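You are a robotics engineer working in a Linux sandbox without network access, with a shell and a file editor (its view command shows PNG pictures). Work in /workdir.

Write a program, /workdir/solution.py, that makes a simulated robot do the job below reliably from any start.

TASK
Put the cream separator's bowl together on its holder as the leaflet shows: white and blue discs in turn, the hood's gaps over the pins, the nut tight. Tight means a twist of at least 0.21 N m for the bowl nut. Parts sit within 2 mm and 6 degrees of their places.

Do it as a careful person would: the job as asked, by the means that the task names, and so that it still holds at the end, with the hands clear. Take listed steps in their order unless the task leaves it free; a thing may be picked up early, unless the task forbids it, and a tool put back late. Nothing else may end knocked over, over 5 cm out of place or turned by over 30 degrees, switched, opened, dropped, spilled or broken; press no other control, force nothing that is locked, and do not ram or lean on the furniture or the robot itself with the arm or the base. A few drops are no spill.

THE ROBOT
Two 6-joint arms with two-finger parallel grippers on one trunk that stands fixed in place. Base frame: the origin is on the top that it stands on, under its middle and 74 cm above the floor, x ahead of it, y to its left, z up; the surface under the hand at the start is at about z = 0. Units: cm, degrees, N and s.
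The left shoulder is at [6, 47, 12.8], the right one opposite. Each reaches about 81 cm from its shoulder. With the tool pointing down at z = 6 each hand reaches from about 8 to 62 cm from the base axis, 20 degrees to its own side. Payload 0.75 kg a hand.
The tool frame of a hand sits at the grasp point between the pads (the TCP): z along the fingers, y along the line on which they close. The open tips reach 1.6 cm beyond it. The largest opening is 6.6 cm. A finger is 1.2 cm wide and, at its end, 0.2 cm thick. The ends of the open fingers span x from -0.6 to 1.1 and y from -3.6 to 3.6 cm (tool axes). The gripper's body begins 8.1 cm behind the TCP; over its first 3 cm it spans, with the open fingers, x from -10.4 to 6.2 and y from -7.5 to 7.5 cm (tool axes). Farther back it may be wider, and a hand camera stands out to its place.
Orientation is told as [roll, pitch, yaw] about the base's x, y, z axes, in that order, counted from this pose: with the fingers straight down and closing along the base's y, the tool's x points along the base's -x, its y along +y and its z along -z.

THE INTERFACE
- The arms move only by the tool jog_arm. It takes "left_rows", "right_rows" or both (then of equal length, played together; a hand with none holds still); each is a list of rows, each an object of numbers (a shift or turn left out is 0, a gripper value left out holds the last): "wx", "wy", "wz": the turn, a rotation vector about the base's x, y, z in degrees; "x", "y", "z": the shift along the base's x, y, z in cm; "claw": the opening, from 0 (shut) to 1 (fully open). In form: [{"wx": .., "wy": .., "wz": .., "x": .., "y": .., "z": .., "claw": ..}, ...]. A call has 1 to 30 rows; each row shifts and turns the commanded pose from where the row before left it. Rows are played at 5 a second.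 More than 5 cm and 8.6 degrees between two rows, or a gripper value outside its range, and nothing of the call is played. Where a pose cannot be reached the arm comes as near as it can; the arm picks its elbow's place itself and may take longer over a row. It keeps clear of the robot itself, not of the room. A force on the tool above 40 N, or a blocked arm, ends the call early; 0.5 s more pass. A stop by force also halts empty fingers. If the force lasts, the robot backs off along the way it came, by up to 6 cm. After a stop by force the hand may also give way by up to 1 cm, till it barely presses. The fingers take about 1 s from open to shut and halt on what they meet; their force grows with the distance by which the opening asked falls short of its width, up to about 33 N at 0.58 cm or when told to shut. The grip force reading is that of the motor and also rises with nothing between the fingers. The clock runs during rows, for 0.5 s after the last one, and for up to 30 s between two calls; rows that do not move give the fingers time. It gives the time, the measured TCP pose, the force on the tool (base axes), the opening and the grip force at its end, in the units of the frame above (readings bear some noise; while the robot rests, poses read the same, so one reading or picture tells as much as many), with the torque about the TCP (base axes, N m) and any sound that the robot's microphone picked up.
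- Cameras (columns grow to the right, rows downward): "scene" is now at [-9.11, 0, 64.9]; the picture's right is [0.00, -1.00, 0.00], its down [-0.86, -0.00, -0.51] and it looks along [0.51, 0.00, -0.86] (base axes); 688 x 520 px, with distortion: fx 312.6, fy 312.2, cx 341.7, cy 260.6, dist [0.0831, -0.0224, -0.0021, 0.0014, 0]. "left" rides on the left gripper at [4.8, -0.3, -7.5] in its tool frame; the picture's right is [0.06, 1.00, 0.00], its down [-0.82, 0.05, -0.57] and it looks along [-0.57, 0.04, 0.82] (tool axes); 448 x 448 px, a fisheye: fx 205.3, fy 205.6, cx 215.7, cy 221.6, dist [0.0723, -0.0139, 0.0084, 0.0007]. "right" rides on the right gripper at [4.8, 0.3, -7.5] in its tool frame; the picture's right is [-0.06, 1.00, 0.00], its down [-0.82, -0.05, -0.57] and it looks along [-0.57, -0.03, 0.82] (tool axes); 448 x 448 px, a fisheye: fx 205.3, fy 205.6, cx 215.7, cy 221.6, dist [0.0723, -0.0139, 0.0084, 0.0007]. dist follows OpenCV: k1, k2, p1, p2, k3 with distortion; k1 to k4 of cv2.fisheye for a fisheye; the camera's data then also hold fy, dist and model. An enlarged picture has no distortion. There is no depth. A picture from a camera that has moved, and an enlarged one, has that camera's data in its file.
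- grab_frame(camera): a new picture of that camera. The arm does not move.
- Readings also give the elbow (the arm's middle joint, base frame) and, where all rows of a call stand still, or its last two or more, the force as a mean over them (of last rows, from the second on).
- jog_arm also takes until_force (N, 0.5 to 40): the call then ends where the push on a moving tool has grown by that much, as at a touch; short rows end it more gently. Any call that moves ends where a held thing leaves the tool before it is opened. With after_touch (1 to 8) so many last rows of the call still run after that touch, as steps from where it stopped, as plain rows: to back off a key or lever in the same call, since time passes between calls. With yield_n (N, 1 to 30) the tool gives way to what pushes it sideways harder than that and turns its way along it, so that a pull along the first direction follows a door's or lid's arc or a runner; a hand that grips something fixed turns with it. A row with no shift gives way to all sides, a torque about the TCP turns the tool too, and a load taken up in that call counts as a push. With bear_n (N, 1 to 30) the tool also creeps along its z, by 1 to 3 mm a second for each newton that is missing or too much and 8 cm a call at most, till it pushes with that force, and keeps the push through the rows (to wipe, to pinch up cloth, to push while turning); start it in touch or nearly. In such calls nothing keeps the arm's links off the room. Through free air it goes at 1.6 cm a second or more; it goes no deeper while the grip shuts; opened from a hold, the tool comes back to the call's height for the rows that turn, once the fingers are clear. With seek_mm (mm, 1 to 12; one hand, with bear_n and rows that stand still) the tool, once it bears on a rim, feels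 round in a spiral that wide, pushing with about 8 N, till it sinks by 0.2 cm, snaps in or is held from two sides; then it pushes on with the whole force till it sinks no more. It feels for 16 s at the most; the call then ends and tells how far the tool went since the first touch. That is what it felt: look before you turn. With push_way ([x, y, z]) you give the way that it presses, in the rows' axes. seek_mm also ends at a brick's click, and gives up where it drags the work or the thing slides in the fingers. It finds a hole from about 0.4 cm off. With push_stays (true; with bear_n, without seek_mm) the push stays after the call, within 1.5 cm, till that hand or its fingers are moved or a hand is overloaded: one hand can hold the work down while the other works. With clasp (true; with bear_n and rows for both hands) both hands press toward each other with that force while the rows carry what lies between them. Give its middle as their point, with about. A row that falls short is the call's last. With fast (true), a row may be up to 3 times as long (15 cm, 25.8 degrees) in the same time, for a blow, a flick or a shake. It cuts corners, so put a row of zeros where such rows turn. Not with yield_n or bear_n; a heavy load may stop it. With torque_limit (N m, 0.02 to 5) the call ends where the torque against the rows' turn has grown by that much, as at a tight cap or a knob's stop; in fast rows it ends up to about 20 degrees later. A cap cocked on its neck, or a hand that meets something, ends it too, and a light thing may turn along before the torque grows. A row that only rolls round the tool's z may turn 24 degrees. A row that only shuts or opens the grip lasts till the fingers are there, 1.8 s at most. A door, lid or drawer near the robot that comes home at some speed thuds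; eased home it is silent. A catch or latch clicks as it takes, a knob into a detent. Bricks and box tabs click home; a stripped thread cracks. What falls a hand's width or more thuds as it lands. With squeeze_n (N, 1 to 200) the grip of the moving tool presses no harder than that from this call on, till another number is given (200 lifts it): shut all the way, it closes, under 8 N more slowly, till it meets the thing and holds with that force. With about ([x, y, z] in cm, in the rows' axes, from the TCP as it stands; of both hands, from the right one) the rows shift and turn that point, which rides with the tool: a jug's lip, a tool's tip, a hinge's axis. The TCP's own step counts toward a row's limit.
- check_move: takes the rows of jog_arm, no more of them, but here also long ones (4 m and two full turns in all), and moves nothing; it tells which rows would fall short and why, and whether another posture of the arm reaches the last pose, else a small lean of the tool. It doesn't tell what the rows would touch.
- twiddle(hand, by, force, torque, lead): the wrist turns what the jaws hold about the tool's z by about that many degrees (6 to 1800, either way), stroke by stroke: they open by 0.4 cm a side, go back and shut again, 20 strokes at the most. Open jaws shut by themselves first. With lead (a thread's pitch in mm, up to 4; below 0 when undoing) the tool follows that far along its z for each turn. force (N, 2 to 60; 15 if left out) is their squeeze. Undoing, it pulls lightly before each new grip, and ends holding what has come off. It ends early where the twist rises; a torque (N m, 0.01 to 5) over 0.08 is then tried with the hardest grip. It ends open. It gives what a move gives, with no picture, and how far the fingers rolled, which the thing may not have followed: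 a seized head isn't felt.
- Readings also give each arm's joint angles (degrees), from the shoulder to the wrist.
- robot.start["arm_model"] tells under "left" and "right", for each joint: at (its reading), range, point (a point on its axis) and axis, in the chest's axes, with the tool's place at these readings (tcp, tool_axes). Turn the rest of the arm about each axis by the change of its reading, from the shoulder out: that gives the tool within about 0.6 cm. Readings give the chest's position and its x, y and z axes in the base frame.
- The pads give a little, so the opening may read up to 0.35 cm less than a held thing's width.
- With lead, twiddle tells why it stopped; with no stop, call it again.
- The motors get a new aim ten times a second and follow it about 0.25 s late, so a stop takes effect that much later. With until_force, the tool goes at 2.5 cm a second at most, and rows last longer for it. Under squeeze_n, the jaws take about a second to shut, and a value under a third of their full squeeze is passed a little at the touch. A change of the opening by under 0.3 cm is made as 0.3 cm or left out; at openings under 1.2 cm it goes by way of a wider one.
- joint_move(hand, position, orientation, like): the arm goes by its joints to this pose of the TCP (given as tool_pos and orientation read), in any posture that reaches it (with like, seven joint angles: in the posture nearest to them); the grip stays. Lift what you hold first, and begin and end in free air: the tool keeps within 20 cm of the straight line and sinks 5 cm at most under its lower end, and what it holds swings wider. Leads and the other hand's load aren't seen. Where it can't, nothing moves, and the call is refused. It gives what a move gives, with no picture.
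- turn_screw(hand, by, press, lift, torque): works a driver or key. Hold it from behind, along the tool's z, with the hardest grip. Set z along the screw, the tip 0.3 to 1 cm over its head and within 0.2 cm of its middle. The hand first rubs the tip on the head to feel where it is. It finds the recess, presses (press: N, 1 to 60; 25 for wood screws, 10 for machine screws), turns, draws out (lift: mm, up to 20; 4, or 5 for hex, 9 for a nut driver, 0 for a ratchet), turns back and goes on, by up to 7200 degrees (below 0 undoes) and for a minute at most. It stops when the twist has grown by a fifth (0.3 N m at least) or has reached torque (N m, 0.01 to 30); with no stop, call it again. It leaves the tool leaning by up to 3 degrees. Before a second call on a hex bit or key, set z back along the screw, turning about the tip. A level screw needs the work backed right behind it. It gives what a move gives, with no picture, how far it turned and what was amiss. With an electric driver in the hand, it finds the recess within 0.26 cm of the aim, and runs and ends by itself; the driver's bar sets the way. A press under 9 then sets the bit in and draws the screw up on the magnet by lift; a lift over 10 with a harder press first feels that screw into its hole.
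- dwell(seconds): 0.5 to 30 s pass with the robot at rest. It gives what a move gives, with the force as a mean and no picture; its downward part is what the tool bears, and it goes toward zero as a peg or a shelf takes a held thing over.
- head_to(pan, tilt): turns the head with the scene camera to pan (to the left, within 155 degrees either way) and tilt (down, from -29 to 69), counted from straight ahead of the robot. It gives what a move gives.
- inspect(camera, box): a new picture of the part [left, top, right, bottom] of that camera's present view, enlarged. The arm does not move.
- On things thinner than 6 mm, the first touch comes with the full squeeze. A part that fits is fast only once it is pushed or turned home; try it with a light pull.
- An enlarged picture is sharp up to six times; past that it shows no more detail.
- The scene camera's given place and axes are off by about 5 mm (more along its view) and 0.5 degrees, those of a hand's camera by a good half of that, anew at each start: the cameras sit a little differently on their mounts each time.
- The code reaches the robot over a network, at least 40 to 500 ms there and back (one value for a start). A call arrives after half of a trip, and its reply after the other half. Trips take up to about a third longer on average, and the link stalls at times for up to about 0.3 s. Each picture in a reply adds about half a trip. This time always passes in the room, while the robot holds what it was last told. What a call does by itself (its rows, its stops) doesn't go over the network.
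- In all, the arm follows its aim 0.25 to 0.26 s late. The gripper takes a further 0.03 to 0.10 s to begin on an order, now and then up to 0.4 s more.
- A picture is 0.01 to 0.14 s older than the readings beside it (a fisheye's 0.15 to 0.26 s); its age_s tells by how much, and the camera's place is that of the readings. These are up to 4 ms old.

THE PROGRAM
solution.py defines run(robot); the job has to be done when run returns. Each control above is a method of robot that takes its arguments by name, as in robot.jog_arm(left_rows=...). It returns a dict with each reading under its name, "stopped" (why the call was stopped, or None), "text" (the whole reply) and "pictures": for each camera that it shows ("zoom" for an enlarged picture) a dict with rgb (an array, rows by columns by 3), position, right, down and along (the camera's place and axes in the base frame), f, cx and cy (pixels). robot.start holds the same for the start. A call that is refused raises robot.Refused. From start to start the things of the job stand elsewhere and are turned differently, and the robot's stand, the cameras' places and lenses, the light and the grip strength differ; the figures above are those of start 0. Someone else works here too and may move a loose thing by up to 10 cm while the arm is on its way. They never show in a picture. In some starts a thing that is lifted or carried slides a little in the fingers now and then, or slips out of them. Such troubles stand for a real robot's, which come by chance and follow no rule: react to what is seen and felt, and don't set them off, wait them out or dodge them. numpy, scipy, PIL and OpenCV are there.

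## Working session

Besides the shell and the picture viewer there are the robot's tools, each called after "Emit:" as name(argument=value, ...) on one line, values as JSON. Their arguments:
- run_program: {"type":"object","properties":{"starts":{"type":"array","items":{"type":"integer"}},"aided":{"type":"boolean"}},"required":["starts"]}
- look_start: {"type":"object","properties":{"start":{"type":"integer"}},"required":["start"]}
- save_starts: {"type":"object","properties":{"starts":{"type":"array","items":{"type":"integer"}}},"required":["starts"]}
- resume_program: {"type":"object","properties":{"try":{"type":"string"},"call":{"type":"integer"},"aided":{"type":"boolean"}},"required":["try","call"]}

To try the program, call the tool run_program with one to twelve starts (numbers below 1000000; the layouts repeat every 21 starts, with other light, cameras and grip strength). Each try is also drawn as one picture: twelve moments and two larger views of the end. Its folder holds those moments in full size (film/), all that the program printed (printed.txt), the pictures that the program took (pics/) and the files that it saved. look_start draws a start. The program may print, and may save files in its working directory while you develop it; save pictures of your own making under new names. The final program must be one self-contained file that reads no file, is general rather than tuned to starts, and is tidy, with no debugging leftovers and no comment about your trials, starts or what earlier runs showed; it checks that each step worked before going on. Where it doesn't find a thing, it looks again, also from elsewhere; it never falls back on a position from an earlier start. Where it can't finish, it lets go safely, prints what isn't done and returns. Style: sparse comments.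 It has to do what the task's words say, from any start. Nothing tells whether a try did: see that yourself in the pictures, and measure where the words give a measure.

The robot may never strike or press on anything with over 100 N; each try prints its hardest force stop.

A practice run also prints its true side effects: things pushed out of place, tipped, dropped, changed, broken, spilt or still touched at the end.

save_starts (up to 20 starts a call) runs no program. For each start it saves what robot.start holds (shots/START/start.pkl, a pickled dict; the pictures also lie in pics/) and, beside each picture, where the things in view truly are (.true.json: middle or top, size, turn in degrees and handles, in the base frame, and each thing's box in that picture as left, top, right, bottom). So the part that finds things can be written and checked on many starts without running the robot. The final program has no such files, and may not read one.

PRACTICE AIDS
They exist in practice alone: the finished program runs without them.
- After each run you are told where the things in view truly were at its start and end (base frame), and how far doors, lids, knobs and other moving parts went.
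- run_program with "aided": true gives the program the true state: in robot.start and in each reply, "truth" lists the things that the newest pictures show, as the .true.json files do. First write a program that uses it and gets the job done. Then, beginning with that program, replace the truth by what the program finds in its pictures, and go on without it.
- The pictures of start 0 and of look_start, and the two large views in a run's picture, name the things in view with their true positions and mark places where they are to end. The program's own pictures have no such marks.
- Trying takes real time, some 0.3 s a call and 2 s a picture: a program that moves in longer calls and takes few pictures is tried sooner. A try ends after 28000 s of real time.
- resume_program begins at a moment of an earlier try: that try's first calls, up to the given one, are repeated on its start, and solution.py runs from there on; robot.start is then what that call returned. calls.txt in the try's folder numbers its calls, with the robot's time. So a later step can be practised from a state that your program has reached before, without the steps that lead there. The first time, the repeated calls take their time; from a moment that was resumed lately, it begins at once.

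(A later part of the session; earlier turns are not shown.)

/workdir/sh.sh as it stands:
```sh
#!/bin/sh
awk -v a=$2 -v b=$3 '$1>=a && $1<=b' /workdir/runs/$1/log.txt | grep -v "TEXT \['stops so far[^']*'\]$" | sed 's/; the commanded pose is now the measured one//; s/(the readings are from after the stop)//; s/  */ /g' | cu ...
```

Emit:
run_program(starts=[58,69,70,71,72,73,74,75,76,77,78,79], aided=true)

```text
start 58: the program ran to its end; ended at 1076 s after 693 calls; force stops 0; side effects: none; picture: runs/021_start58/film.png
truly, at the start (base frame, cm): bowl base middle [31.2, 36.3, 5.3], turned -116.0 degrees; sealing ring middle [19.0, -56.5, 1.5], turned -68.0 degrees; distributor cone middle [38.2, 9.9, 2.9], turned -82.0 degrees; white disc middle [15.3, 3.0, 3.0], turned -96.0 degrees; blue disc middle [22.4, -42.2, 3.0], turned -93.0 degrees; white disc middle [24.5, 2.1, 3.0], turned -96.0 degrees; blue disc middle [16.3, 12.2, 3.0], turned -96.0 degrees; white disc middle [22.8, -33.0, 3.0], turned -93.0 degrees; blue disc middle [32.4, -24.3, 3.0], turned -93.0 degrees; white disc middle [23.2, -23.8, 3.0], turned -93.0 degrees; blue disc middle [17.2, 21.3, 3.0], turned -96.0 degrees; white disc middle [25.4, 11.2, 3.0], turned -96.0 degrees; red top disc middle [32.0, -33.5, 3.7], turned -93.0 degrees; bowl hood middle [31.5, -48.3, 4.5], turned -94.0 degrees; bowl nut middle [44.5, -35.8, 0.7], turned -89.0 degrees; drying board middle [20.8, 11.7, 2.3], turned -96.0 degrees
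truly, at the end (base frame, cm): bowl base middle [21.5, -10.0, 6.7], turned -93.0 degrees; sealing ring middle [21.5, -9.9, 3.4], turned 34.0 degrees; distributor cone middle [21.5, -10.1, 6.4], turned -5.0 degrees; white disc middle [21.5, -10.1, 6.6], turned -112.0 degrees; blue disc middle [21.5, -10.1, 5.6], turned -61.0 degrees; white disc middle [21.5, -10.1, 4.6], turned 131.0 degrees; blue disc middle [21.5, -10.1, 6.3], turned -103.0 degrees; white disc middle [21.5, -10.1, 5.9], turned -67.0 degrees; blue disc middle [21.5, -10.1, 4.9], turned -68.0 degrees; white disc middle [21.5, -10.1, 5.2], turned -99.0 degrees; blue disc middle [21.5, -10.1, 7.0], turned -74.0 degrees; white disc middle [21.5, -10.1, 7.3], turned -146.0 degrees; red top disc middle [21.4, -10.1, 8.4], turned -57.0 degrees; bowl hood middle [21.4, -10.0, 7.2], turned 86.0 degrees; bowl nut middle [21.5, -10.0, 11.4], turned -43.0 degrees; ring rest middle [18.9, -56.4, 0.7], turned -68.0 degrees
0 faults None {'white disc': 2}
35 flips {'cone'}
124 Setback: FAULT flipped cone at [38.    9.    6.89]
138 Setback: the cone is not in its seat
187 Setback: FAULT dropped white disc at [22.88  1.25 10.02]
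201 Setback: the white disc is not in its seat
end: 693 calls 1076s cpu 80

start 69: the program ran to its end; ended at 3769 s after 1000 calls; force stops 0; side effects: none; picture: runs/021_start69/film.png
truly, at the start (base frame, cm): bowl base middle [37.6, 36.8, 5.3], turned 47.0 degrees; sealing ring middle [23.8, -54.1, 1.5], turned -96.0 degrees; distributor cone middle [36.8, 14.5, 2.9], turned -114.0 degrees; white disc middle [17.3, 2.7, 3.0], turned -84.0 degrees; blue disc middle [21.0, -41.9, 3.0], turned -90.0 degrees; white disc middle [26.5, 3.6, 3.0], turned -84.0 degrees; blue disc middle [16.3, 11.8, 3.0], turned -84.0 degrees; white disc middle [21.0, -32.7, 3.0], turned -90.0 degrees; blue disc middle [30.2, -23.5, 3.0], turned -90.0 degrees; white disc middle [21.0, -23.5, 3.0], turned -90.0 degrees; blue disc middle [15.4, 21.0, 3.0], turned -84.0 degrees; white disc middle [25.5, 12.8, 3.0], turned -84.0 degrees; red top disc middle [30.2, -32.7, 3.7], turned -90.0 degrees; bowl hood middle [43.6, -32.0, 3.6], turned 161.0 degrees; bowl nut middle [3.2, -19.0, 0.7], turned 35.0 degrees; drying board middle [20.9, 12.3, 2.3], turned -84.0 degrees
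truly, at the end (base frame, cm): bowl base middle [21.5, -10.1, 6.7], turned -90.0 degrees; sealing ring middle [21.6, -10.0, 3.4], turned 6.0 degrees; white disc middle [21.5, -10.0, 4.6], turned -101.0 degrees; blue disc middle [21.5, -10.0, 7.0], turned -51.0 degrees; white disc middle [21.5, -10.1, 5.2], turned -100.0 degrees; blue disc middle [21.6, -10.1, 4.9], turned -101.0 degrees; white disc middle [21.5, -10.0, 7.3], turned -61.0 degrees; blue disc middle [21.5, -10.1, 6.3], turned -62.0 degrees; white disc middle [21.5, -10.0, 6.6], turned -92.0 degrees; blue disc middle [21.5, -10.0, 5.6], turned -67.0 degrees; white disc middle [21.5, -10.1, 5.9], turned -109.0 degrees; red top disc middle [21.5, -10.0, 8.4], turned -51.0 degrees; bowl hood middle [40.3, -39.8, 3.3], turned 112.0 degrees; bowl nut middle [3.2, -19.0, 0.7], turned 35.0 degrees; ring rest middle [23.8, -54.2, 0.7], turned -96.0 degrees; drying board middle [25.6, -32.7, 2.3], turned -90.0 degrees
0 faults None {'ring': 2}
33 flips {'hood'}
66 Setback: FAULT dropped ring at [ 27.87 -26.91  21.37]
79 Setback: the ring is not in its seat
444 Setback: FAULT flipped hood at [ 41.   -36.     6.89]
458 Setback: the hood is not in its seat
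494 Setback: the hood is not where it was seen
540 Setback: the hood is not where it was seen
594 Setback: the hood is not where it was seen
630 Setback: the hood is not where it was seen
694 Setback: the hood is not where it was seen
736 Setback: the hood is not where it was seen
800 Setback: the hood is not where it was seen
873 Setback: the hood is not where it was seen
937 Setback: the hood is not where it was seen
998 Setback: the hood lies out of reach
998 Not done: hood, nut (the hood lies out of reach)
end: 1000 calls 3769s cpu 3308

start 70: the program ran to its end; ended at 2806 s after 550 calls; force stops 0; side effects: none; picture: runs/021_start70/film.png
truly, at the start (base frame, cm): bowl base middle [21.9, 47.4, 5.5], turned -24.0 degrees; sealing ring middle [27.9, -47.7, 1.5], turned -95.0 degrees; distributor cone middle [43.3, 28.4, 2.9], turned -30.0 degrees; white disc middle [18.2, 14.6, 3.0], turned -95.0 degrees; blue disc middle [25.5, -31.9, 3.0], turned -90.0 degrees; white disc middle [27.3, 13.8, 3.0], turned -95.0 degrees; blue disc middle [19.0, 23.7, 3.0], turned -95.0 degrees; white disc middle [25.5, -22.7, 3.0], turned -90.0 degrees; blue disc middle [34.8, -13.6, 3.0], turned -90.0 degrees; white disc middle [25.6, -13.5, 3.0], turned -90.0 degrees; blue disc middle [19.8, 32.9, 3.0], turned -95.0 degrees; white disc middle [28.1, 22.9, 3.0], turned -95.0 degrees; red top disc middle [34.7, -22.8, 3.7], turned -90.0 degrees; bowl hood middle [49.8, -41.4, 3.6], turned -100.0 degrees; bowl nut middle [48.2, -11.8, 0.7], turned -93.0 degrees; drying board middle [23.6, 23.3, 2.3], turned -95.0 degrees
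truly, at the end (base frame, cm): bowl base middle [25.6, 10.8, 2.8], turned 179.0 degrees; sealing ring middle [27.9, -47.7, 1.5], turned -95.0 degrees; distributor cone middle [43.3, 28.4, 2.9], turned -30.0 degrees; white disc middle [18.1, 14.5, 3.2], turned -108.0 degrees; blue disc middle [25.5, -31.9, 3.0], turned -90.0 degrees; white disc middle [27.7, 13.4, 3.4], turned -99.0 degrees; blue disc middle [19.0, 23.7, 3.0], turned -96.0 degrees; white disc middle [25.5, -22.7, 3.0], turned -90.0 degrees; blue disc middle [34.8, -13.6, 3.0], turned -90.0 degrees; white disc middle [25.6, -13.5, 3.0], turned -90.0 degrees; blue disc middle [19.9, 32.7, 3.0], turned -95.0 degrees; white disc middle [34.9, 20.1, 1.0], turned -127.0 degrees; red top disc middle [34.7, -22.8, 3.7], turned -90.0 degrees; bowl hood middle [49.8, -41.4, 3.6], turned -100.0 degrees; bowl nut middle [48.2, -11.8, 0.7], turned -93.0 degrees; ring rest middle [27.9, -47.7, 0.7], turned -95.0 degrees
0 faults None {'base': 2}
33 flips {'white disc'}
37 Setback: FAULT dropped base at [23.36 21.73  8.72]
50 Setback: the base is not in its seat
76 Setback: the base lies out of reach
118 Setback: the base lies out of reach
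154 Setback: the base lies out of reach
201 Setback: the base lies out of reach
268 Setback: the base lies out of reach
333 Setback: the base lies out of reach
395 Setback: the base is not where it was seen
465 Setback: the base lies out of reach
506 Setback: the base is not where it was seen
548 Setback: the base is not where it was seen
548 Not done: base, ring, cone, white disc, blue disc, white disc, blue disc, white disc, blue disc, white disc, blue disc, white disc, top disc, hood, nut (the base is not where it was seen)
end: 550 calls 2806s cpu 2946

start 71: the program ran to its end; ended at 1169 s after 710 calls; force stops 0; side effects: none; picture: runs/021_start71/film.png
truly, at the start (base frame, cm): bowl base middle [41.4, 39.2, 5.3], turned 14.0 degrees; sealing ring middle [22.1, -50.5, 1.5], turned -85.0 degrees; distributor cone middle [12.0, 23.8, 2.9], turned -148.0 degrees; white disc middle [31.7, 8.0, 3.0], turned -91.0 degrees; blue disc middle [26.0, -36.9, 3.0], turned -90.0 degrees; white disc middle [40.9, 7.8, 3.0], turned -91.0 degrees; blue disc middle [31.8, 17.2, 3.0], turned -91.0 degrees; white disc middle [26.0, -27.7, 3.0], turned -90.0 degrees; blue disc middle [35.2, -18.5, 3.0], turned -90.0 degrees; white disc middle [26.0, -18.5, 3.0], turned -90.0 degrees; blue disc middle [32.0, 26.4, 3.0], turned -91.0 degrees; white disc middle [41.0, 17.0, 3.0], turned -91.0 degrees; red top disc middle [35.2, -27.7, 3.7], turned -90.0 degrees; bowl hood middle [36.1, -5.5, 3.6], turned 84.0 degrees; bowl nut middle [40.4, -48.6, 0.7], turned -30.0 degrees; drying board middle [36.4, 17.1, 2.3], turned -91.0 degrees
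truly, at the end (base frame, cm): bowl base middle [26.5, -5.0, 6.7], turned -92.0 degrees; sealing ring middle [26.5, -5.0, 3.4], turned -64.0 degrees; distributor cone middle [26.5, -5.0, 6.4], turned -141.0 degrees; white disc middle [26.5, -5.0, 4.6], turned -109.0 degrees; blue disc middle [26.5, -5.0, 7.0], turned -60.0 degrees; white disc middle [26.5, -5.0, 5.2], turned -104.0 degrees; blue disc middle [26.5, -5.0, 4.9], turned -109.0 degrees; white disc middle [26.5, -5.0, 7.3], turned -76.0 degrees; blue disc middle [26.5, -5.1, 6.3], turned -66.0 degrees; white disc middle [26.5, -5.1, 6.6], turned -88.0 degrees; blue disc middle [26.5, -5.1, 5.6], turned -129.0 degrees; white disc middle [26.5, -5.1, 5.9], turned -124.0 degrees; red top disc middle [26.5, -5.0, 8.4], turned -59.0 degrees; bowl hood middle [26.5, -5.0, 7.2], turned 87.0 degrees; bowl nut middle [26.5, -5.0, 11.4], turned 14.0 degrees; ring rest middle [22.2, -50.7, 0.7], turned -84.0 degrees
0 faults None {'ring': 2}
36 flips {'base'}
44 Setback: FAULT flipped base at [47.   39.    6.89]
58 Setback: the base is not in its seat
87 Setback: the base needs another grip
154 Setback: FAULT dropped ring at [ 30.26 -25.42  20.99]
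167 Setback: the ring is not in its seat
248 Setback: the white disc has left the fingers
end: 710 calls 1169s cpu 178

start 72: the program ran to its end; ended at 1583 s after 958 calls; force stops 0; side effects: none; picture: runs/021_start72/film.png
truly, at the start (base frame, cm): bowl base middle [26.3, 44.3, 5.3], turned -5.0 degrees; sealing ring middle [30.9, -54.9, 1.5], turned -60.0 degrees; distributor cone middle [43.7, 14.4, 2.9], turned -88.0 degrees; white disc middle [15.6, 4.0, 3.0], turned -102.0 degrees; blue disc middle [21.0, -41.9, 3.0], turned -90.0 degrees; white disc middle [24.6, 2.0, 3.0], turned -102.0 degrees; blue disc middle [17.5, 13.0, 3.0], turned -102.0 degrees; white disc middle [21.0, -32.7, 3.0], turned -90.0 degrees; blue disc middle [30.2, -23.5, 3.0], turned -90.0 degrees; white disc middle [21.0, -23.5, 3.0], turned -90.0 degrees; blue disc middle [19.5, 22.0, 3.0], turned -102.0 degrees; white disc middle [26.5, 11.0, 3.0], turned -102.0 degrees; red top disc middle [30.2, -32.7, 3.7], turned -90.0 degrees; bowl hood middle [33.4, -11.6, 3.6], turned 7.0 degrees; bowl nut middle [11.4, -60.2, 0.7], turned -28.0 degrees; drying board middle [22.0, 12.0, 2.3], turned -102.0 degrees
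truly, at the end (base frame, cm): bowl base middle [21.5, -10.0, 6.7], turned 87.0 degrees; bowl hood middle [21.4, -10.0, 7.2], turned 87.0 degrees; bowl nut middle [21.5, -10.0, 11.4], turned 59.0 degrees; ring rest middle [30.7, -55.1, 0.7], turned -60.0 degrees; drying board middle [25.6, -32.7, 2.3], turned -90.0 degrees; bowl rest middle [21.5, 33.0, 1.0], turned -90.0 degrees; scrap tray middle [28.0, 90.0, 1.4], turned -90.0 degrees
0 faults None {'hood': 2}
40 flips {'base'}
47 Setback: FAULT flipped base at [26.   42.    6.89]
60 Setback: the base is not in its seat
88 Setback: the base needs another grip
494 Setback: FAULT dropped hood at [ 33.4  -11.38  14.86]
508 Setback: the hood is not in its seat
530 Setback: the right arm was stopped: stopped in row 6 (right hand): the held thing left the tool; the commanded pose is now the measured one
544 Setback: the hood is not in its seat
653 Setback: the nut lies out of reach
738 Setback: the nut is not in its seat
end: 958 calls 1583s cpu 348

start 73: the program ran to its end; ended at 1468 s after 753 calls; force stops 1, the hardest at 40 N; side effects: none; picture: runs/021_start73/film.png
truly, at the start (base frame, cm): bowl base middle [17.4, 55.6, 5.3], turned -113.0 degrees; sealing ring middle [39.1, -37.5, 1.5], turned -111.0 degrees; distributor cone middle [36.7, 43.5, 3.4], turned -144.0 degrees; white disc middle [28.4, 17.0, 3.0], turned -84.0 degrees; blue disc middle [25.8, -25.7, 3.0], turned -90.0 degrees; white disc middle [37.6, 18.0, 3.0], turned -84.0 degrees; blue disc middle [27.4, 26.1, 3.0], turned -84.0 degrees; white disc middle [25.8, -16.5, 3.0], turned -90.0 degrees; blue disc middle [34.9, -7.3, 3.0], turned -90.0 degrees; white disc middle [25.7, -7.3, 3.0], turned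 -90.0 degrees; blue disc middle [26.4, 35.3, 3.0], turned -84.0 degrees; white disc middle [36.5, 27.2, 3.0], turned -84.0 degrees; red top disc middle [35.0, -16.5, 3.7], turned -90.0 degrees; bowl hood middle [46.5, -18.5, 3.6], turned -61.0 degrees; bowl nut middle [14.8, -33.0, 0.7], turned 153.0 degrees; ring rest middle [39.1, -37.5, 0.7], turned -111.0 degrees
truly, at the end (base frame, cm): bowl base middle [26.5, 5.0, 6.7], turned 87.0 degrees; bowl hood middle [26.5, 5.1, 7.2], turned -94.0 degrees; bowl nut middle [26.5, 5.0, 11.4], turned 68.0 degrees; bowl rest middle [26.5, 48.0, 1.0], turned -90.0 degrees; ring rest middle [39.0, -37.6, 0.7], turned -111.0 degrees; drying board middle [32.0, 26.7, 2.3], turned -84.0 degrees
0 faults None {'nut': 3}
33 flips {'white disc'}
34 Setback: the left arm was stopped: stopped in row 4 (left hand): the force on the tool passed its limit at 40 N (the readings are from after the stop); the commanded pose is now the measured one
47 Setback: the base is not in its seat
168 Setback: FAULT flipped white disc at [23.   21.   10.63]
182 Setback: the white disc is not in its seat
524 Setback: FAULT dropped nut at [26.87  5.46 12.69]
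539 Setback: the nut is not in its seat
553 Setback: the left arm was stopped: stopped in row 6 (left hand): the held thing left the tool; the commanded pose is now the measured one
568 Setback: the nut is not in its seat
end: 753 calls 1468s cpu 154

start 74: the program ran to its end; ended at 2632 s after 534 calls; force stops 0; side effects: none; picture: runs/021_start74/film.png
truly, at the start (base frame, cm): bowl base middle [12.3, 35.0, 5.2], turned -112.0 degrees; sealing ring middle [18.9, -56.5, 1.5], turned -105.0 degrees; distributor cone middle [35.0, 32.0, 2.9], turned -25.0 degrees; white disc middle [24.7, 1.7, 3.0], turned -99.0 degrees; blue disc middle [25.6, -41.7, 3.0], turned -77.0 degrees; white disc middle [33.8, 0.3, 3.0], turned -99.0 degrees; blue disc middle [26.1, 10.8, 3.0], turned -99.0 degrees; white disc middle [23.5, -32.7, 3.0], turned -77.0 degrees; blue disc middle [30.3, -21.7, 3.0], turned -77.0 degrees; white disc middle [21.4, -23.8, 3.0], turned -77.0 degrees; blue disc middle [27.5, 19.9, 3.0], turned -99.0 degrees; white disc middle [35.2, 9.4, 3.0], turned -99.0 degrees; red top disc middle [32.4, -30.6, 3.7], turned -77.0 degrees; bowl hood middle [31.6, -60.0, 3.6], turned -77.0 degrees; bowl nut middle [40.5, -54.4, 0.7], turned 175.0 degrees; drying board middle [30.7, 10.1, 2.3], turned -99.0 degrees
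truly, at the end (base frame, cm): bowl base middle [12.3, 35.0, 5.2], turned -112.0 degrees; sealing ring middle [18.9, -56.5, 1.5], turned -105.0 degrees; distributor cone middle [35.0, 32.0, 2.9], turned -25.0 degrees; white disc middle [24.7, 1.7, 3.0], turned -99.0 degrees; blue disc middle [25.6, -41.7, 3.0], turned -77.0 degrees; white disc middle [33.8, 0.3, 3.0], turned -99.0 degrees; blue disc middle [26.1, 10.8, 3.0], turned -99.0 degrees; white disc middle [23.5, -32.7, 3.0], turned -77.0 degrees; blue disc middle [30.3, -21.7, 3.0], turned -77.0 degrees; white disc middle [21.4, -23.8, 3.0], turned -77.0 degrees; blue disc middle [27.5, 19.9, 3.0], turned -99.0 degrees; white disc middle [35.2, 9.4, 3.0], turned -99.0 degrees; red top disc middle [32.4, -30.6, 3.7], turned -77.0 degrees; bowl hood middle [31.6, -60.0, 3.6], turned -77.0 degrees; bowl nut middle [40.5, -54.4, 0.7], turned 175.0 degrees; ring rest middle [18.9, -56.5, 0.7], turned -105.0 degrees
0 faults None {'top disc': 2}
34 Setback: the base lies out of reach
62 Setback: the base lies out of reach
80 Setback: the base lies out of reach
102 Setback: the base lies out of reach
163 Setback: the base is not where it was seen
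174 Setback: the base lies out of reach
231 Setback: the base lies out of reach
303 Setback: the base is not where it was seen
349 Setback: the base lies out of reach
410 Setback: the base is not where it was seen
474 Setback: the base is not where it was seen
532 Setback: the base lies out of reach
532 Not done: base, ring, cone, white disc, blue disc, white disc, blue disc, white disc, blue disc, white disc, blue disc, white disc, top disc, hood, nut (the base lies out of reach)
end: 534 calls 2632s cpu 2896

start 75: the program ran to its end; ended at 1231 s after 666 calls; force stops 0; side effects: none; picture: runs/021_start75/film.png
truly, at the start (base frame, cm): bowl base middle [42.1, 42.7, 5.3], turned -143.0 degrees; sealing ring middle [26.7, -52.8, 1.5], turned -101.0 degrees; distributor cone middle [37.0, -4.3, 2.9], turned 23.0 degrees; white disc middle [22.6, 8.3, 3.0], turned -93.0 degrees; blue disc middle [22.4, -35.3, 3.0], turned -91.0 degrees; white disc middle [31.8, 7.8, 3.0], turned -93.0 degrees; blue disc middle [23.1, 17.5, 3.0], turned -93.0 degrees; white disc middle [22.5, -26.1, 3.0], turned -91.0 degrees; blue disc middle [31.8, -17.0, 3.0], turned -91.0 degrees; white disc middle [22.6, -16.9, 3.0], turned -91.0 degrees; blue disc middle [23.7, 26.7, 3.0], turned -93.0 degrees; white disc middle [32.3, 17.0, 3.0], turned -93.0 degrees; red top disc middle [31.7, -26.2, 3.7], turned -91.0 degrees; bowl hood middle [41.6, -57.2, 3.6], turned 73.0 degrees; bowl nut middle [41.8, -13.0, 0.7], turned 57.0 degrees; drying board middle [27.7, 17.2, 2.3], turned -93.0 degrees
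truly, at the end (base frame, cm): bowl base middle [26.5, -5.0, 6.7], turned 87.0 degrees; sealing ring middle [26.5, -4.9, 3.4], turned -19.0 degrees; distributor cone middle [26.5, -4.9, 6.4], turned 72.0 degrees; blue disc middle [26.5, -4.9, 5.6], turned -62.0 degrees; white disc middle [26.5, -4.9, 6.6], turned -105.0 degrees; blue disc middle [26.5, -4.9, 6.3], turned -115.0 degrees; white disc middle [26.5, -4.9, 5.2], turned -90.0 degrees; blue disc middle [26.5, -4.9, 4.9], turned -80.0 degrees; white disc middle [26.5, -4.9, 4.6], turned -90.0 degrees; blue disc middle [26.5, -4.9, 7.0], turned -105.0 degrees; white disc middle [26.5, -4.9, 7.3], turned -114.0 degrees; red top disc middle [26.5, -5.0, 8.4], turned -69.0 degrees; bowl hood middle [26.5, -5.0, 7.2], turned 85.0 degrees; bowl nut middle [26.5, -5.0, 11.4], turned 37.0 degrees; ring rest middle [26.6, -52.6, 0.7], turned -102.0 degrees; bowl rest middle [26.5, 38.0, 1.0], turned -90.0 degrees
0 faults None {'hood': 2}
36 flips {'cone'}
107 Setback: FAULT flipped cone at [47.   -9.    6.89]
121 Setback: the cone is not in its seat
144 Setback: the cone needs another grip
444 Setback: FAULT dropped hood at [ 42.51 -39.49  21.39]
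457 Setback: the hood is not in its seat
end: 666 calls 1231s cpu 109

start 76: the program ran to its end; ended at 1133 s after 753 calls; force stops 0; side effects: none; picture: runs/021_start76/film.png
truly, at the start (base frame, cm): bowl base middle [40.7, 36.8, 5.3], turned -124.0 degrees; sealing ring middle [27.0, -57.3, 1.5], turned -115.0 degrees; distributor cone middle [37.4, 15.1, 2.9], turned -137.0 degrees; white disc middle [15.8, 3.0, 3.0], turned -87.0 degrees; blue disc middle [21.6, -41.5, 3.0], turned -84.0 degrees; white disc middle [25.0, 3.4, 3.0], turned -87.0 degrees; blue disc middle [15.3, 12.1, 3.0], turned -87.0 degrees; white disc middle [20.7, -32.4, 3.0], turned -84.0 degrees; blue disc middle [28.9, -22.3, 3.0], turned -84.0 degrees; white disc middle [19.7, -23.2, 3.0], turned -84.0 degrees; blue disc middle [14.9, 21.3, 3.0], turned -87.0 degrees; white disc middle [24.5, 12.6, 3.0], turned -87.0 degrees; red top disc middle [29.8, -31.4, 3.7], turned -84.0 degrees; bowl hood middle [40.0, -58.6, 3.6], turned -24.0 degrees; bowl nut middle [45.2, -30.7, 0.7], turned -1.0 degrees; drying board middle [19.9, 12.4, 2.3], turned -87.0 degrees
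truly, at the end (base frame, cm): bowl base middle [21.5, -10.0, 6.7], turned -92.0 degrees; sealing ring middle [21.5, -9.9, 3.4], turned 22.0 degrees; distributor cone middle [21.5, -10.0, 6.4], turned -92.0 degrees; white disc middle [21.6, -9.9, 4.6], turned -112.0 degrees; blue disc middle [21.6, -10.0, 7.0], turned -72.0 degrees; white disc middle [21.4, -9.9, 5.2], turned -73.0 degrees; blue disc middle [21.5, -9.9, 4.9], turned -113.0 degrees; white disc middle [21.5, -10.0, 7.3], turned -61.0 degrees; blue disc middle [21.5, -9.9, 6.3], turned -70.0 degrees; white disc middle [21.5, -10.0, 6.6], turned -91.0 degrees; blue disc middle [21.5, -9.9, 5.6], turned -87.0 degrees; white disc middle [21.6, -9.9, 5.9], turned -131.0 degrees; red top disc middle [21.5, -10.0, 8.4], turned -51.0 degrees; bowl hood middle [21.5, -9.9, 7.2], turned 86.0 degrees; bowl nut middle [21.5, -10.0, 11.4], turned 15.0 degrees; ring rest middle [27.0, -57.4, 0.7], turned -115.0 degrees
0 faults None {'ring': 2}
38 flips {'cone'}
77 Setback: FAULT dropped ring at [ 32.18 -39.55  21.22]
90 Setback: the ring is not in its seat
150 Setback: FAULT flipped cone at [41.   18.    6.89]
164 Setback: the cone is not in its seat
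176 Setback: the left arm was stopped: stopped in row 6 (left hand): the held thing left the tool; the commanded pose is now the measured one
190 Setback: the cone is not in its seat
216 Setback: the cone needs another grip
end: 753 calls 1133s cpu 109

start 77: the program ran to its end; ended at 1204 s after 744 calls; force stops 0; side effects: none; picture: runs/021_start77/film.png
truly, at the start (base frame, cm): bowl base middle [38.6, 44.5, 5.3], turned 162.0 degrees; sealing ring middle [21.6, -48.1, 1.5], turned -96.0 degrees; distributor cone middle [43.1, 25.6, 2.9], turned -11.0 degrees; white disc middle [25.3, 7.5, 3.0], turned -80.0 degrees; blue disc middle [23.8, -35.1, 3.0], turned -97.0 degrees; white disc middle [34.3, 9.0, 3.0], turned -80.0 degrees; blue disc middle [23.7, 16.6, 3.0], turned -80.0 degrees; white disc middle [24.9, -25.9, 3.0], turned -97.0 degrees; blue disc middle [35.1, -17.9, 3.0], turned -97.0 degrees; white disc middle [26.0, -16.8, 3.0], turned -97.0 degrees; blue disc middle [22.2, 25.6, 3.0], turned -80.0 degrees; white disc middle [32.8, 18.1, 3.0], turned -80.0 degrees; red top disc middle [34.0, -27.0, 3.7], turned -97.0 degrees; bowl hood middle [47.1, -37.1, 3.6], turned -142.0 degrees; bowl nut middle [37.2, -46.8, 0.7], turned 94.0 degrees; drying board middle [29.5, -26.5, 2.3], turned -97.0 degrees
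truly, at the end (base frame, cm): bowl base middle [26.5, -5.0, 6.7], turned 87.0 degrees; sealing ring middle [26.6, -5.0, 3.4], turned -142.0 degrees; distributor cone middle [26.6, -5.0, 6.4], turned 148.0 degrees; white disc middle [26.6, -5.0, 4.6], turned -100.0 degrees; blue disc middle [26.6, -5.0, 7.0], turned -67.0 degrees; white disc middle [26.6, -4.9, 5.2], turned -101.0 degrees; blue disc middle [26.6, -5.0, 4.9], turned -101.0 degrees; white disc middle [26.5, -4.9, 7.3], turned -76.0 degrees; blue disc middle [26.6, -5.0, 6.3], turned -76.0 degrees; white disc middle [26.6, -5.0, 6.6], turned -96.0 degrees; blue disc middle [26.6, -5.0, 5.6], turned -111.0 degrees; white disc middle [26.6, -5.0, 5.9], turned -112.0 degrees; red top disc middle [26.6, -4.9, 8.4], turned -77.0 degrees; bowl hood middle [26.5, -4.9, 7.2], turned -95.0 degrees; bowl nut middle [26.5, -5.0, 11.4], turned -168.0 degrees; ring rest middle [21.6, -48.1, 0.7], turned -96.0 degrees
0 faults None {'ring': 2}
34 flips {'cone'}
68 Setback: FAULT dropped ring at [ 33.32 -22.27  14.77]
81 Setback: the ring is not in its seat
138 Setback: FAULT flipped cone at [41.   30.    6.89]
152 Setback: the cone is not in its seat
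178 Setback: the cone needs another grip
681 Setback: the nut is tight but not down on the hood
end: 744 calls 1204s cpu 81

start 78: the program ran to its end; ended at 1240 s after 723 calls; force stops 0; side effects: none; picture: runs/021_start78/film.png
truly, at the start (base frame, cm): bowl base middle [25.7, 58.7, 5.3], turned 32.0 degrees; sealing ring middle [13.0, -32.4, 1.5], turned -100.0 degrees; distributor cone middle [51.9, 30.5, 2.9], turned 74.0 degrees; white disc middle [19.5, 17.6, 3.0], turned -94.0 degrees; blue disc middle [26.0, -26.9, 3.0], turned -90.0 degrees; white disc middle [28.7, 17.0, 3.0], turned -94.0 degrees; blue disc middle [20.2, 26.7, 3.0], turned -94.0 degrees; white disc middle [26.0, -17.7, 3.0], turned -90.0 degrees; blue disc middle [35.2, -8.5, 3.0], turned -90.0 degrees; white disc middle [26.0, -8.5, 3.0], turned -90.0 degrees; blue disc middle [20.8, 35.9, 3.0], turned -94.0 degrees; white disc middle [29.3, 26.1, 3.0], turned -94.0 degrees; red top disc middle [35.2, -17.7, 3.7], turned -90.0 degrees; bowl hood middle [43.6, -33.5, 3.6], turned 26.0 degrees; bowl nut middle [15.7, -19.7, 0.7], turned 69.0 degrees; bowl rest middle [26.5, 48.0, 1.0], turned -90.0 degrees
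truly, at the end (base frame, cm): bowl base middle [26.5, 5.0, 6.7], turned -93.0 degrees; bowl hood middle [26.5, 5.0, 7.2], turned 87.0 degrees; bowl nut middle [26.5, 5.0, 11.4], turned 3.0 degrees; bowl rest middle [26.5, 48.0, 1.0], turned -90.0 degrees; ring rest middle [12.9, -32.5, 0.7], turned -102.0 degrees; drying board middle [24.7, 26.4, 2.3], turned -94.0 degrees; drying board middle [30.6, -17.7, 2.3], turned -90.0 degrees
0 faults None {'base': 2}
35 flips {'blue disc'}
39 Setback: FAULT dropped base at [34.   48.54  8.8 ]
52 Setback: the base is not in its seat
229 Setback: FAULT flipped blue disc at [14.   24.   10.63]
243 Setback: the blue disc is not in its seat
end: 723 calls 1240s cpu 114

start 79: the program ran to its end; ended at 2689 s after 1191 calls; force stops 0; side effects: none; picture: runs/021_start79/film.png
truly, at the start (base frame, cm): bowl base middle [31.2, 36.3, 5.3], turned -116.0 degrees; sealing ring middle [19.0, -56.5, 1.5], turned -68.0 degrees; distributor cone middle [38.2, 9.9, 2.9], turned -82.0 degrees; white disc middle [15.3, 3.0, 3.0], turned -96.0 degrees; blue disc middle [22.4, -42.2, 3.0], turned -93.0 degrees; white disc middle [24.5, 2.1, 3.0], turned -96.0 degrees; blue disc middle [16.3, 12.2, 3.0], turned -96.0 degrees; white disc middle [22.8, -33.0, 3.0], turned -93.0 degrees; blue disc middle [32.4, -24.3, 3.0], turned -93.0 degrees; white disc middle [23.2, -23.8, 3.0], turned -93.0 degrees; blue disc middle [17.2, 21.3, 3.0], turned -96.0 degrees; white disc middle [25.4, 11.2, 3.0], turned -96.0 degrees; red top disc middle [32.0, -33.5, 3.7], turned -93.0 degrees; bowl hood middle [31.5, -48.3, 4.5], turned -94.0 degrees; bowl nut middle [44.5, -35.8, 0.7], turned -89.0 degrees; drying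 board middle [20.8, 11.7, 2.3], turned -96.0 degrees
truly, at the end (base frame, cm): bowl base middle [21.6, -10.0, 6.7], turned -90.0 degrees; sealing ring middle [21.5, -10.0, 3.4], turned 37.0 degrees; distributor cone middle [21.6, -9.9, 6.4], turned 51.0 degrees; white disc middle [21.5, -10.0, 4.6], turned -87.0 degrees; blue disc middle [21.6, -9.9, 4.9], turned -44.0 degrees; white disc middle [24.6, 2.3, 3.4], turned -119.0 degrees; blue disc middle [21.5, -9.9, 5.6], turned -88.0 degrees; white disc middle [21.6, -9.9, 5.9], turned -70.0 degrees; blue disc middle [21.5, -9.9, 7.0], turned 115.0 degrees; white disc middle [21.5, -10.0, 5.2], turned -83.0 degrees; blue disc middle [21.6, -9.9, 6.3], turned -145.0 degrees; white disc middle [21.5, -9.9, 6.6], turned -79.0 degrees; red top disc middle [32.0, -33.5, 3.7], turned -93.0 degrees; bowl hood middle [31.5, -48.3, 4.5], turned -94.0 degrees; bowl nut middle [44.5, -35.8, 0.7], turned -89.0 degrees; ring rest middle [18.8, -56.7, 0.7], turned -68.0 degrees
0 faults None {'blue disc': 2}
41 flips {'cone'}
105 Setback: FAULT flipped cone at [38.    9.    6.89]
119 Setback: the cone is not in its seat
174 Setback: the white disc has slid too far in the fingers
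184 Setback: the white disc needs another grip
234 Setback: FAULT dropped blue disc at [ 26.47 -13.84  15.15]
247 Setback: the blue disc is not in its seat
350 Setback: the blue disc needs another grip
468 Setback: the white disc does not go down to its seat
486 Setback: the left arm was stopped: stopped in row 8 (left hand): the held thing left the tool; the commanded pose is now the measured one
512 Setback: the left arm was stopped: stopped in row 20 (left hand): the held thing left the tool; the commanded pose is now the measured one
526 Setback: the blue disc is not in its seat
577 Setback: the white disc is not where it was seen
598 Setback: the white disc lies out of reach
671 Setback: the white disc is not where it was seen
745 Setback: the white disc is not where it was seen
819 Setback: the white disc lies out of reach
883 Setback: the white disc lies out of reach
956 Setback: the white disc is not where it was seen
1022 Setback: the white disc lies out of reach
1122 Setback: the white disc does not go down to its seat
1153 Setback: the white disc does not go down to its seat
1170 Setback: the white disc does not go down to its seat
1180 Setback: the white disc has left the fingers
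1180 Not done: white disc, top disc, hood, nut (the white disc has left the fingers)
end: 1191 calls 2689s cpu 835
```

```bash
cd /workdir; ./sh.sh 021_start74 0 82 260 | head -60
```

```text
0 0s PRINT faults None {'top disc': 2}
11 14s survey 0 [ 21.39 -10.03 0. ] base 0.75 [13.6 34.7 0.6] t22 ring 0.79 [ 19.2 -57.4 1.4] t0 cone 0.81 [34.8 32.6 0.3] t0 hood 0.77 [ 31.8 -60.5 0.3] t2 nut 0.87 [ 41.3 -55.2 0.1] t0 15
14 30s calibrated right [ 1.21 -1.12 1.43 0.7 -2.87 4.09] [('holder', 0.81, 233), ('board', 0.93, 221), ('board', 0.9, 67)] 90.5
19 49s calibrated left [ 0.79 -1.05 2.08 -0.32 -3.54 -0.44] [('holder', 0.85, 239), ('board', 1.0, 70), ('board', 0.89, 243)] 90.3
20 49s CHECK left hand would fall short: row 20, 21 (row 20: the arm would meet the robot's body; short by 2.8 cm and 0.0 degrees; no clear posture reaches the last pose from here)
20 49s unreachable left -137 [ 66. 141.] [11.75 35.43 6.77]
21 49s CHECK left hand would fall short: row 21, 22 (row 21: the arm would meet the robot's body; short by 2.9 cm and 0.0 degrees; no clear posture reaches the last pose from here)
21 49s unreachable left -137 [ 71. 152.] [12. 35.34 6.78]
22 49s CHECK left hand would fall short: row 20, 21 (row 20: the arm would meet the robot's body; short by 3.2 cm and 0.0 degrees; no clear posture reaches the last pose from here)
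22 49s unreachable left -129 [ 70. 151.] [12.03 35.45 6.77]
23 49s CHECK left hand would fall short: row 21, 22 (row 21: the arm would meet the robot's body; short by 2.6 cm and 0.0 degrees; no clear posture reaches the last pose from here)
23 49s unreachable left -146 [ 72. 153.] [11.95 35.23 6.77]
24 49s CHECK left hand would fall short: row 21, 22 (row 21: the arm would meet the robot's body; short by 2.5 cm and 0.0 degrees; no clear posture reaches the last pose from here)
24 49s unreachable left -145 [ 67. 144.] [11.72 35.36 6.77]
25 49s CHECK left hand would fall short: row 19, 20 (row 19: the arm would meet the robot's body; short by 3.3 cm and 0.0 degrees; no clear posture reaches the last pose from here)
25 49s unreachable left -120 [ 69. 150.] [12.04 35.56 6.76]
26 49s CHECK left hand would fall short: row 22, 23 (row 22: the arm would meet the robot's body; short by 2.3 cm and 0.0 degrees; no clear posture reaches the last pose from here; it does with the tool turned by [24.0, -17.0, -8.0] degrees about the base axes
26 49s unreachable left -154 [ 73. 154.] [11.88 35.14 6.76]
27 49s CHECK left hand would fall short: row 20, 21 (row 20: the arm would meet the robot's body; short by 3.2 cm and 0.0 degrees; no clear posture reaches the last pose from here)
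27 49s unreachable left -128 [ 65. 139.] [11.77 35.5 6.77]
28 49s CHECK left hand would fall short: row 22, 23 (row 22: the arm would meet the robot's body; short by 2.3 cm and 0.0 degrees; no clear posture reaches the last pose from here)
28 49s unreachable left -154 [ 69. 147.] [11.68 35.3 6.76]
29 49s CHECK left hand would fall short: row 23, 24 (row 23: the arm would meet the robot's body; short by 1.9 cm and 0.0 degrees; no clear posture reaches the last pose from here; it does with the tool turned by [10.0, -10.0, -4.0] degrees about the base axes
29 49s unreachable left -163 [ 74. 156.] [11.81 35.05 6.75]
30 49s CHECK left hand would fall short: row 18, 19 (row 18: the arm would meet the robot's body; short by 3.9 cm and 0.0 degrees; no clear posture reaches the last pose from here)
30 49s unreachable left -112 [ 69. 150.] [12.03 35.68 6.74]
31 49s CHECK left hand would fall short: row 21, 22 (row 21: the arm would meet the robot's body; short by 2.5 cm and 0.0 degrees; no clear posture reaches the last pose from here)
31 49s unreachable left -145 [ 65. 131.] [11.49 35.49 6.72]
32 49s CHECK left hand would fall short: row 20, 21 (row 20: the arm would meet the robot's body; short by 2.8 cm and 0.0 degrees; no clear posture reaches the last pose from here)
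32 49s unreachable left -136 [ 64. 125.] [11.5 35.52 6.72]
33 49s CHECK left hand would fall short: row 19, 20 (row 19: the arm would meet the robot's body; short by 3.7 cm and 0.0 degrees; no clear posture reaches the last pose from here)
33 49s unreachable left -119 [ 64. 136.] [11.78 35.57 6.76]
34 49s CHECK left hand would fall short: row 20, 21 (row 20: the arm would meet the robot's body; short by 3.1 cm and 0.0 degrees; no clear posture reaches the last pose from here)
34 49s unreachable left -126 [ 63. 119.] [11.51 35.54 6.72]
34 49s grip base None
34 49s picked 6.61 None
34 49s PRINT Setback: the base lies out of reach
36 54s claw 6.6 6.61 0.0
47 67s survey 0 [ 21.39 -10.03 0. ] ring 0.79 [ 19.2 -57.4 1.4] t0 cone 0.81 [34.8 32.6 0.3] t0 hood 0.77 [ 31.8 -60.5 0.3] t2 nut 0.87 [ 41.3 -55.2 0.1] t0 base 0.54 [13.7 34.7 0.6] t22 15
48 67s CHECK left hand would fall short: row 19, 20 (row 19: the arm would meet the robot's body; short by 2.7 cm and 0.0 degrees; no clear posture reaches the last pose from here)
48 67s unreachable left -137 [ 66. 141.] [11.75 35.44 6.76]
49 67s CHECK left hand would fall short: row 19, 20 (row 19: the arm would meet the robot's body; short by 2.9 cm and 0.0 degrees; no clear posture reaches the last pose from here)
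49 67s unreachable left -137 [ 70. 152.] [12. 35.35 6.76]
50 67s CHECK left hand would fall short: row 26, 27 (row 26: the arm would meet the robot's body; short by 3.1 cm and 0.0 degrees; no clear posture reaches the last pose from here)
50 67s unreachable left -129 [ 70. 151.] [12.03 35.46 6.76]
51 67s CHECK left hand would fall short: row 20, 21 (row 20: the arm would meet the robot's body; short by 2.6 cm and 0.0 degrees; no clear posture reaches the last pose from here)
51 67s unreachable left -146 [ 72. 153.] [11.95 35.24 6.76]
52 67s CHECK left hand would fall short: row 20, 21 (row 20: the arm would meet the robot's body; short by 2.5 cm and 0.0 degrees; no clear posture reaches the last pose from here)
52 67s unreachable left -145 [ 67. 144.] [11.72 35.37 6.75]
53 67s CHECK left hand would fall short: row 26, 27 (row 26: the arm would meet the robot's body; short by 3.3 cm and 0.0 degrees; no clear posture reaches the last pose from here)
53 67s unreachable left -120 [ 69. 151.] [12.05 35.57 6.74]
54 67s CHECK left hand would fall short: row 21, 22 (row 21: the arm would meet the robot's body; short by 2.4 cm and 0.0 degrees; no clear posture reaches the last pose from here; it does with the tool turned by [24.0, -17.0, -8.0] degrees about the base axes
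54 67s unreachable left -154 [ 73. 154.] [11.89 35.15 6.75]
55 67s CHECK left hand would fall short: row 26, 27 (row 26: the arm would meet the robot's body; short by 3.0 cm and 0.0 degrees; no clear posture reaches the last pose from here)
55 67s unreachable left -128 [ 65. 139.] [11.77 35.51 6.75]
56 67s CHECK left hand would fall short: row 21, 22 (row 21: the arm would meet the robot's body; short by 1.9 cm and 0.0 degrees; no clear posture reaches the last pose from here; it does with the tool turned by [10.0, -10.0, -4.0] degrees about the base axes
56 67s unreachable left -163 [ 74. 156.] [11.81 35.06 6.73]
57 67s CHECK left hand would fall short: row 21, 22 (row 21: the arm would meet the robot's body; short by 2.4 cm and 0.0 degrees; no clear posture reaches the last pose from here)
57 67s unreachable left -154 [ 69. 147.] [11.68 35.31 6.75]
58 67s CHECK left hand would fall short: row 25, 26 (row 25: the arm would meet the robot's body; short by 4.1 cm and 0.0 degrees; no clear posture reaches the last pose from here)
```

```bash
cd /workdir && ./sh.sh 021_start73 0 75 260 | head -40; echo; ./sh.sh 017_start32 0 40 220 | head -20;  ./sh.sh 016_start32 0 40 220 | head -20
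```

```text
0 0s PRINT faults None {'nut': 3}
11 9s survey 0 [26.82 5.43 -0. ] base 0.67 [17.9 55.9 -0.3] t1 ring 0.83 [ 38.9 -36.2 1. ] t0 cone 0.77 [37.1 43.1 0.2] t12 nut 0.92 [ 15. -31.9 -0.1] t0 14
14 32s calibrated right [-0.52 -0.05 -0.11 2.19 -1.55 -0.41] [('holder', 0.88, 245), ('board', 0.9, 210), ('board', 0.88, 49)] 89.8
19 52s calibrated left [-0.53 -0.49 0.8 -0.27 -0.12 -0.87] [('holder', 0.83, 242), ('board', 0.96, 105), ('board', 0.86, 194)] 89.7
20 52s grip base left twist 23 lean 5
24 64s sight 2.5 base s0.75 L0.72 [17.14 55.7 -0.34] y67 t0.1 true [17.4, 55.6, 5.3] err [-0.27 0.11 -0.34] y-113 t0
25 64s grip base left twist 22 lean 5
29 73s sight 0.8 base s0.63 L0.70 [17.1 55.7 -0.45] y66 t0.4 true [17.4, 55.6, 5.3] err [-0.3 0.14 -0.45] y-113 t0
30 75s claw 0.0 1.25 32.3
33 77s picked 1.25 ('base s0.41 L0.26 [17.1 56.52 2.04] y72 t14.4 true [16.3, 54.4, 7.3] err [ 0.19 0.94 -0.13] y-105 t29', array([-1.66, 0.08, 6.97]))
33 77s PRINT flips {'white disc'}
34 81s TEXT ['stops so far: 1, the hardest at 40 N', 'stopped in row 4 (left hand): the force on the tool passed its limit at 40 N ']
34 81s PRINT Setback: the left arm was stopped: stopped in row 4 (left hand): the force on the tool passed its limit at 40 N 
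38 85s claw 3.5 3.5 0.1
47 90s survey 0 [26.82 5.43 0. ] ring 0.83 [ 38.9 -36.2 1. ] t0 cone 0.77 [37.1 43.1 0.2] t12 nut 0.92 [ 15. -31.9 -0.1] t0 base 0.72 [18.5 56.9 -0.4] t1 14
47 90s PRINT Setback: the base is not in its seat
49 124s claw 3.5 3.5 0.2
50 124s grip base left twist 32 lean 15
53 128s sight 2.5 base s0.47 L0.67 [17.73 56.68 -0.15] y-83 t1.0 true [18.0, 56.6, 5.3] err [-0.32 0. -0.15] y-83 t0
54 128s CHECK left hand would fall short: row 6 (row 6: the arm would meet the robot's body; short by 0.5 cm and 0.0 degrees; no clear posture reaches the last pose from here; it does with the tool turned by [-14.0, 5.0, 0.0] degrees about the base axes)
54 128s unreachable left 31 [56. 53.] [17.62 56.44 6.35]
55 128s CHECK left hand would fall short: row 11, 12 (row 11: the arm would meet the robot's body; short by 0.6 cm and 0.0 degrees; no clear posture reaches the last pose from here; it does with the tool turned by [-12.0, 8.0, 1.0] degrees about the base axes)
55 128s unreachable left 61 [60. 70.] [17.68 56.54 6.35]
56 128s grip base left twist 0 lean 5
59 156s sight 2.5 base s0.67 L0.63 [17.58 56.49 -0.58] y-83 t0.7 true [18.0, 56.6, 5.3] err [-0.37 -0.07 -0.59] y-83 t0
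60 156s grip base left twist 1 lean 5
63 183s sight 0.8 base s0.68 L0.68 [17.63 56.59 -0.39] y-84 t0.6 true [18.0, 56.6, 5.3] err [-0.32 0.01 -0.39] y-83 t0
67 189s claw 0.0 1.25 32.2
70 192s picked 1.25 ('base s0.61 L0.73 [17.55 56.56 3.44] y-84 t0.4 true [17.8, 56.4, 9.2] err [-0.25 0.12 -0.46] y-83 t1', array([0.41, 0.04, 6.43]))
74 205s watch#73 seen 59 sup 0.76 jump 0.1 [ 0.06 0.05 -0.01] | held base s0.67 L0.57 [26.85 5.62 4.07] y86 t0.9 true [26.7, 5.2, 9.5] err [ 0.22 0.44 -0.13] y86 t1

11 13s survey 0 [ 21.96 -10.14 0. ] base 0.72 [14.3 34.4 0.3] ring 0.87 [ 19.4 -56.8 1.3] cone 0.75 [35.4 32.3 -0. ] hood 0.86 [ 31.8 -59.5 0.7] nut 0.88 [ 41.2 -54.6 0. ] 15
14 33s calibrated right [ 0.29 -0.98 1.1 0.94 -2.58 3.06] [('holder', 0.78, 244), ('board', 0.91, 228), ('board', 0.82, 67)] 90.7
19 52s calibrated left [ 0.06 -0.45 0.75 0.3 -2.66 -1.44] [('holder', 0.82, 233), ('board', 1.0, 67), ('board', 0.95, 250)] 90.4
20 52s CHECK left hand would fall short: row 21, 22 (row 21: the arm would meet the robot's body; short by 3.8 cm and 0.0 degrees; no clear posture reaches the last pose from here)
20 52s unreachable left -139 [ 65. 143.] [12.4 35.17 6.48]
21 52s CHECK left hand would fall short: row 20, 21 (row 20: the arm would meet the robot's body; short by 4.1 cm and 0.0 degrees; no clear posture reaches the last pose from here)
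21 52s unreachable left -130 [ 64. 140.] [12.42 35.24 6.48]
22 52s CHECK left hand would fall short: row 20, 21 (row 20: the arm would meet the robot's body; short by 4.0 cm and 0.0 degrees; no clear posture reaches the last pose from here)
22 52s unreachable left -131 [ 68. 152.] [12.68 35.19 6.48]
23 52s CHECK left hand would fall short: row 21, 22 (row 21: the arm would meet the robot's body; short by 3.8 cm and 0.0 degrees; no clear posture reaches the last pose from here)
23 52s unreachable left -139 [ 69. 153.] [12.65 35.08 6.48]
24 52s CHECK left hand would fall short: row 19, 20 (row 19: the arm would meet the robot's body; short by 4.4 cm and 0.0 degrees; no clear posture reaches the last pose from here)
24 52s unreachable left -122 [ 68. 151.] [12.69 35.31 6.47]
25 52s CHECK left hand would fall short: row 22, 23 (row 22: the arm would meet the robot's body; short by 3.6 cm and 0.0 degrees; no clear posture reaches the last pose from here)
25 52s unreachable left -147 [ 66. 146.] [12.37 35.11 6.48]
26 52s CHECK left hand would fall short: row 22, 23 (row 22: the arm would meet the robot's body; short by 3.6 cm and 0.0 degrees; no clear posture reaches the last pose from here)
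26 52s unreachable left -148 [ 71. 154.] [12.6 34.98 6.48]
27 52s CHECK left hand would fall short: row 22, 23 (row 22: the arm would meet the robot's body; short by 3.2 cm and 0.0 degrees; no clear posture reaches the last pose from here)
27 52s unreachable left -156 [ 72. 155.] [12.54 34.88 6.47]
28 52s CHECK left hand would fall short: row 18, 19 (row 18: the arm would meet the robot's body; short by 5.0 cm and 0.0 degrees; no clear posture reaches the last pose from here)
11 13s survey 0 [ 21.85 -10.09 0. ] base 0.72 [14.3 34.4 0.4] ring 0.88 [ 19.4 -56.7 1.3] cone 0.75 [35.4 32.3 -0. ] hood 0.85 [ 31.8 -59.5 0.7] nut 0.88 [ 41.1 -54.6 0. ] 15
14 35s calibrated right [ 0.39 -1.04 1.28 1.04 -2.81 3.28] [('holder', 0.77, 244), ('board', 0.89, 230), ('board', 0.73, 66)] 90.4
19 54s calibrated left [ 0.19 -0.81 1.69 0.26 -3.51 -1.67] [('holder', 0.81, 235), ('board', 1.0, 67), ('board', 0.93, 248)] 89.9
20 54s CHECK left hand would fall short: row 21, 22 (row 21: the arm would meet the robot's body; short by 3.4 cm and 0.0 degrees; no clear posture reaches the last pose from here)
20 54s unreachable left -138 [ 65. 143.] [12.38 35.16 6.5 ]
21 54s CHECK left hand would fall short: row 20, 21 (row 20: the arm would meet the robot's body; short by 3.6 cm and 0.0 degrees; no clear posture reaches the last pose from here)
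21 54s unreachable left -129 [ 64. 140.] [12.4 35.23 6.5 ]
22 54s CHECK left hand would fall short: row 21, 22 (row 21: the arm would meet the robot's body; short by 3.1 cm and 0.0 degrees; no clear posture reaches the last pose from here)
22 54s unreachable left -147 [ 66. 145.] [12.35 35.1 6.5 ]
23 54s CHECK left hand would fall short: row 19, 20 (row 19: the arm would meet the robot's body; short by 3.9 cm and 0.0 degrees; no clear posture reaches the last pose from here)
23 54s unreachable left -122 [ 68. 151.] [12.68 35.3 6.49]
24 54s CHECK left hand would fall short: row 22, 23 (row 22: the arm would meet the robot's body; short by 2.7 cm and 0.0 degrees; no clear posture reaches the last pose from here)
24 54s unreachable left -156 [ 67. 148.] [12.31 35.04 6.49]
25 54s CHECK left hand would fall short: row 20, 21 (row 20: the arm would meet the robot's body; short by 3.6 cm and 0.0 degrees; no clear posture reaches the last pose from here)
25 54s unreachable left -131 [ 68. 152.] [12.66 35.18 6.5 ]
26 54s CHECK left hand would fall short: row 22, 23 (row 22: the arm would meet the robot's body; short by 2.7 cm and 0.0 degrees; no clear posture reaches the last pose from here; it does with the tool turned by [24.0, 
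26 54s unreachable left -156 [ 72. 155.] [12.52 34.87 6.49]
27 54s grip base left twist -173 lean 35
31 66s sight 2.5 base s0.69 L0.64 [14.65 34.5 -0.24] y68 t22.2 true [12.3, 35.0, 5.2] err [ 0.5 0.28 -0.54] y-112 t22
32 66s grip base left twist -175 lean 35
```

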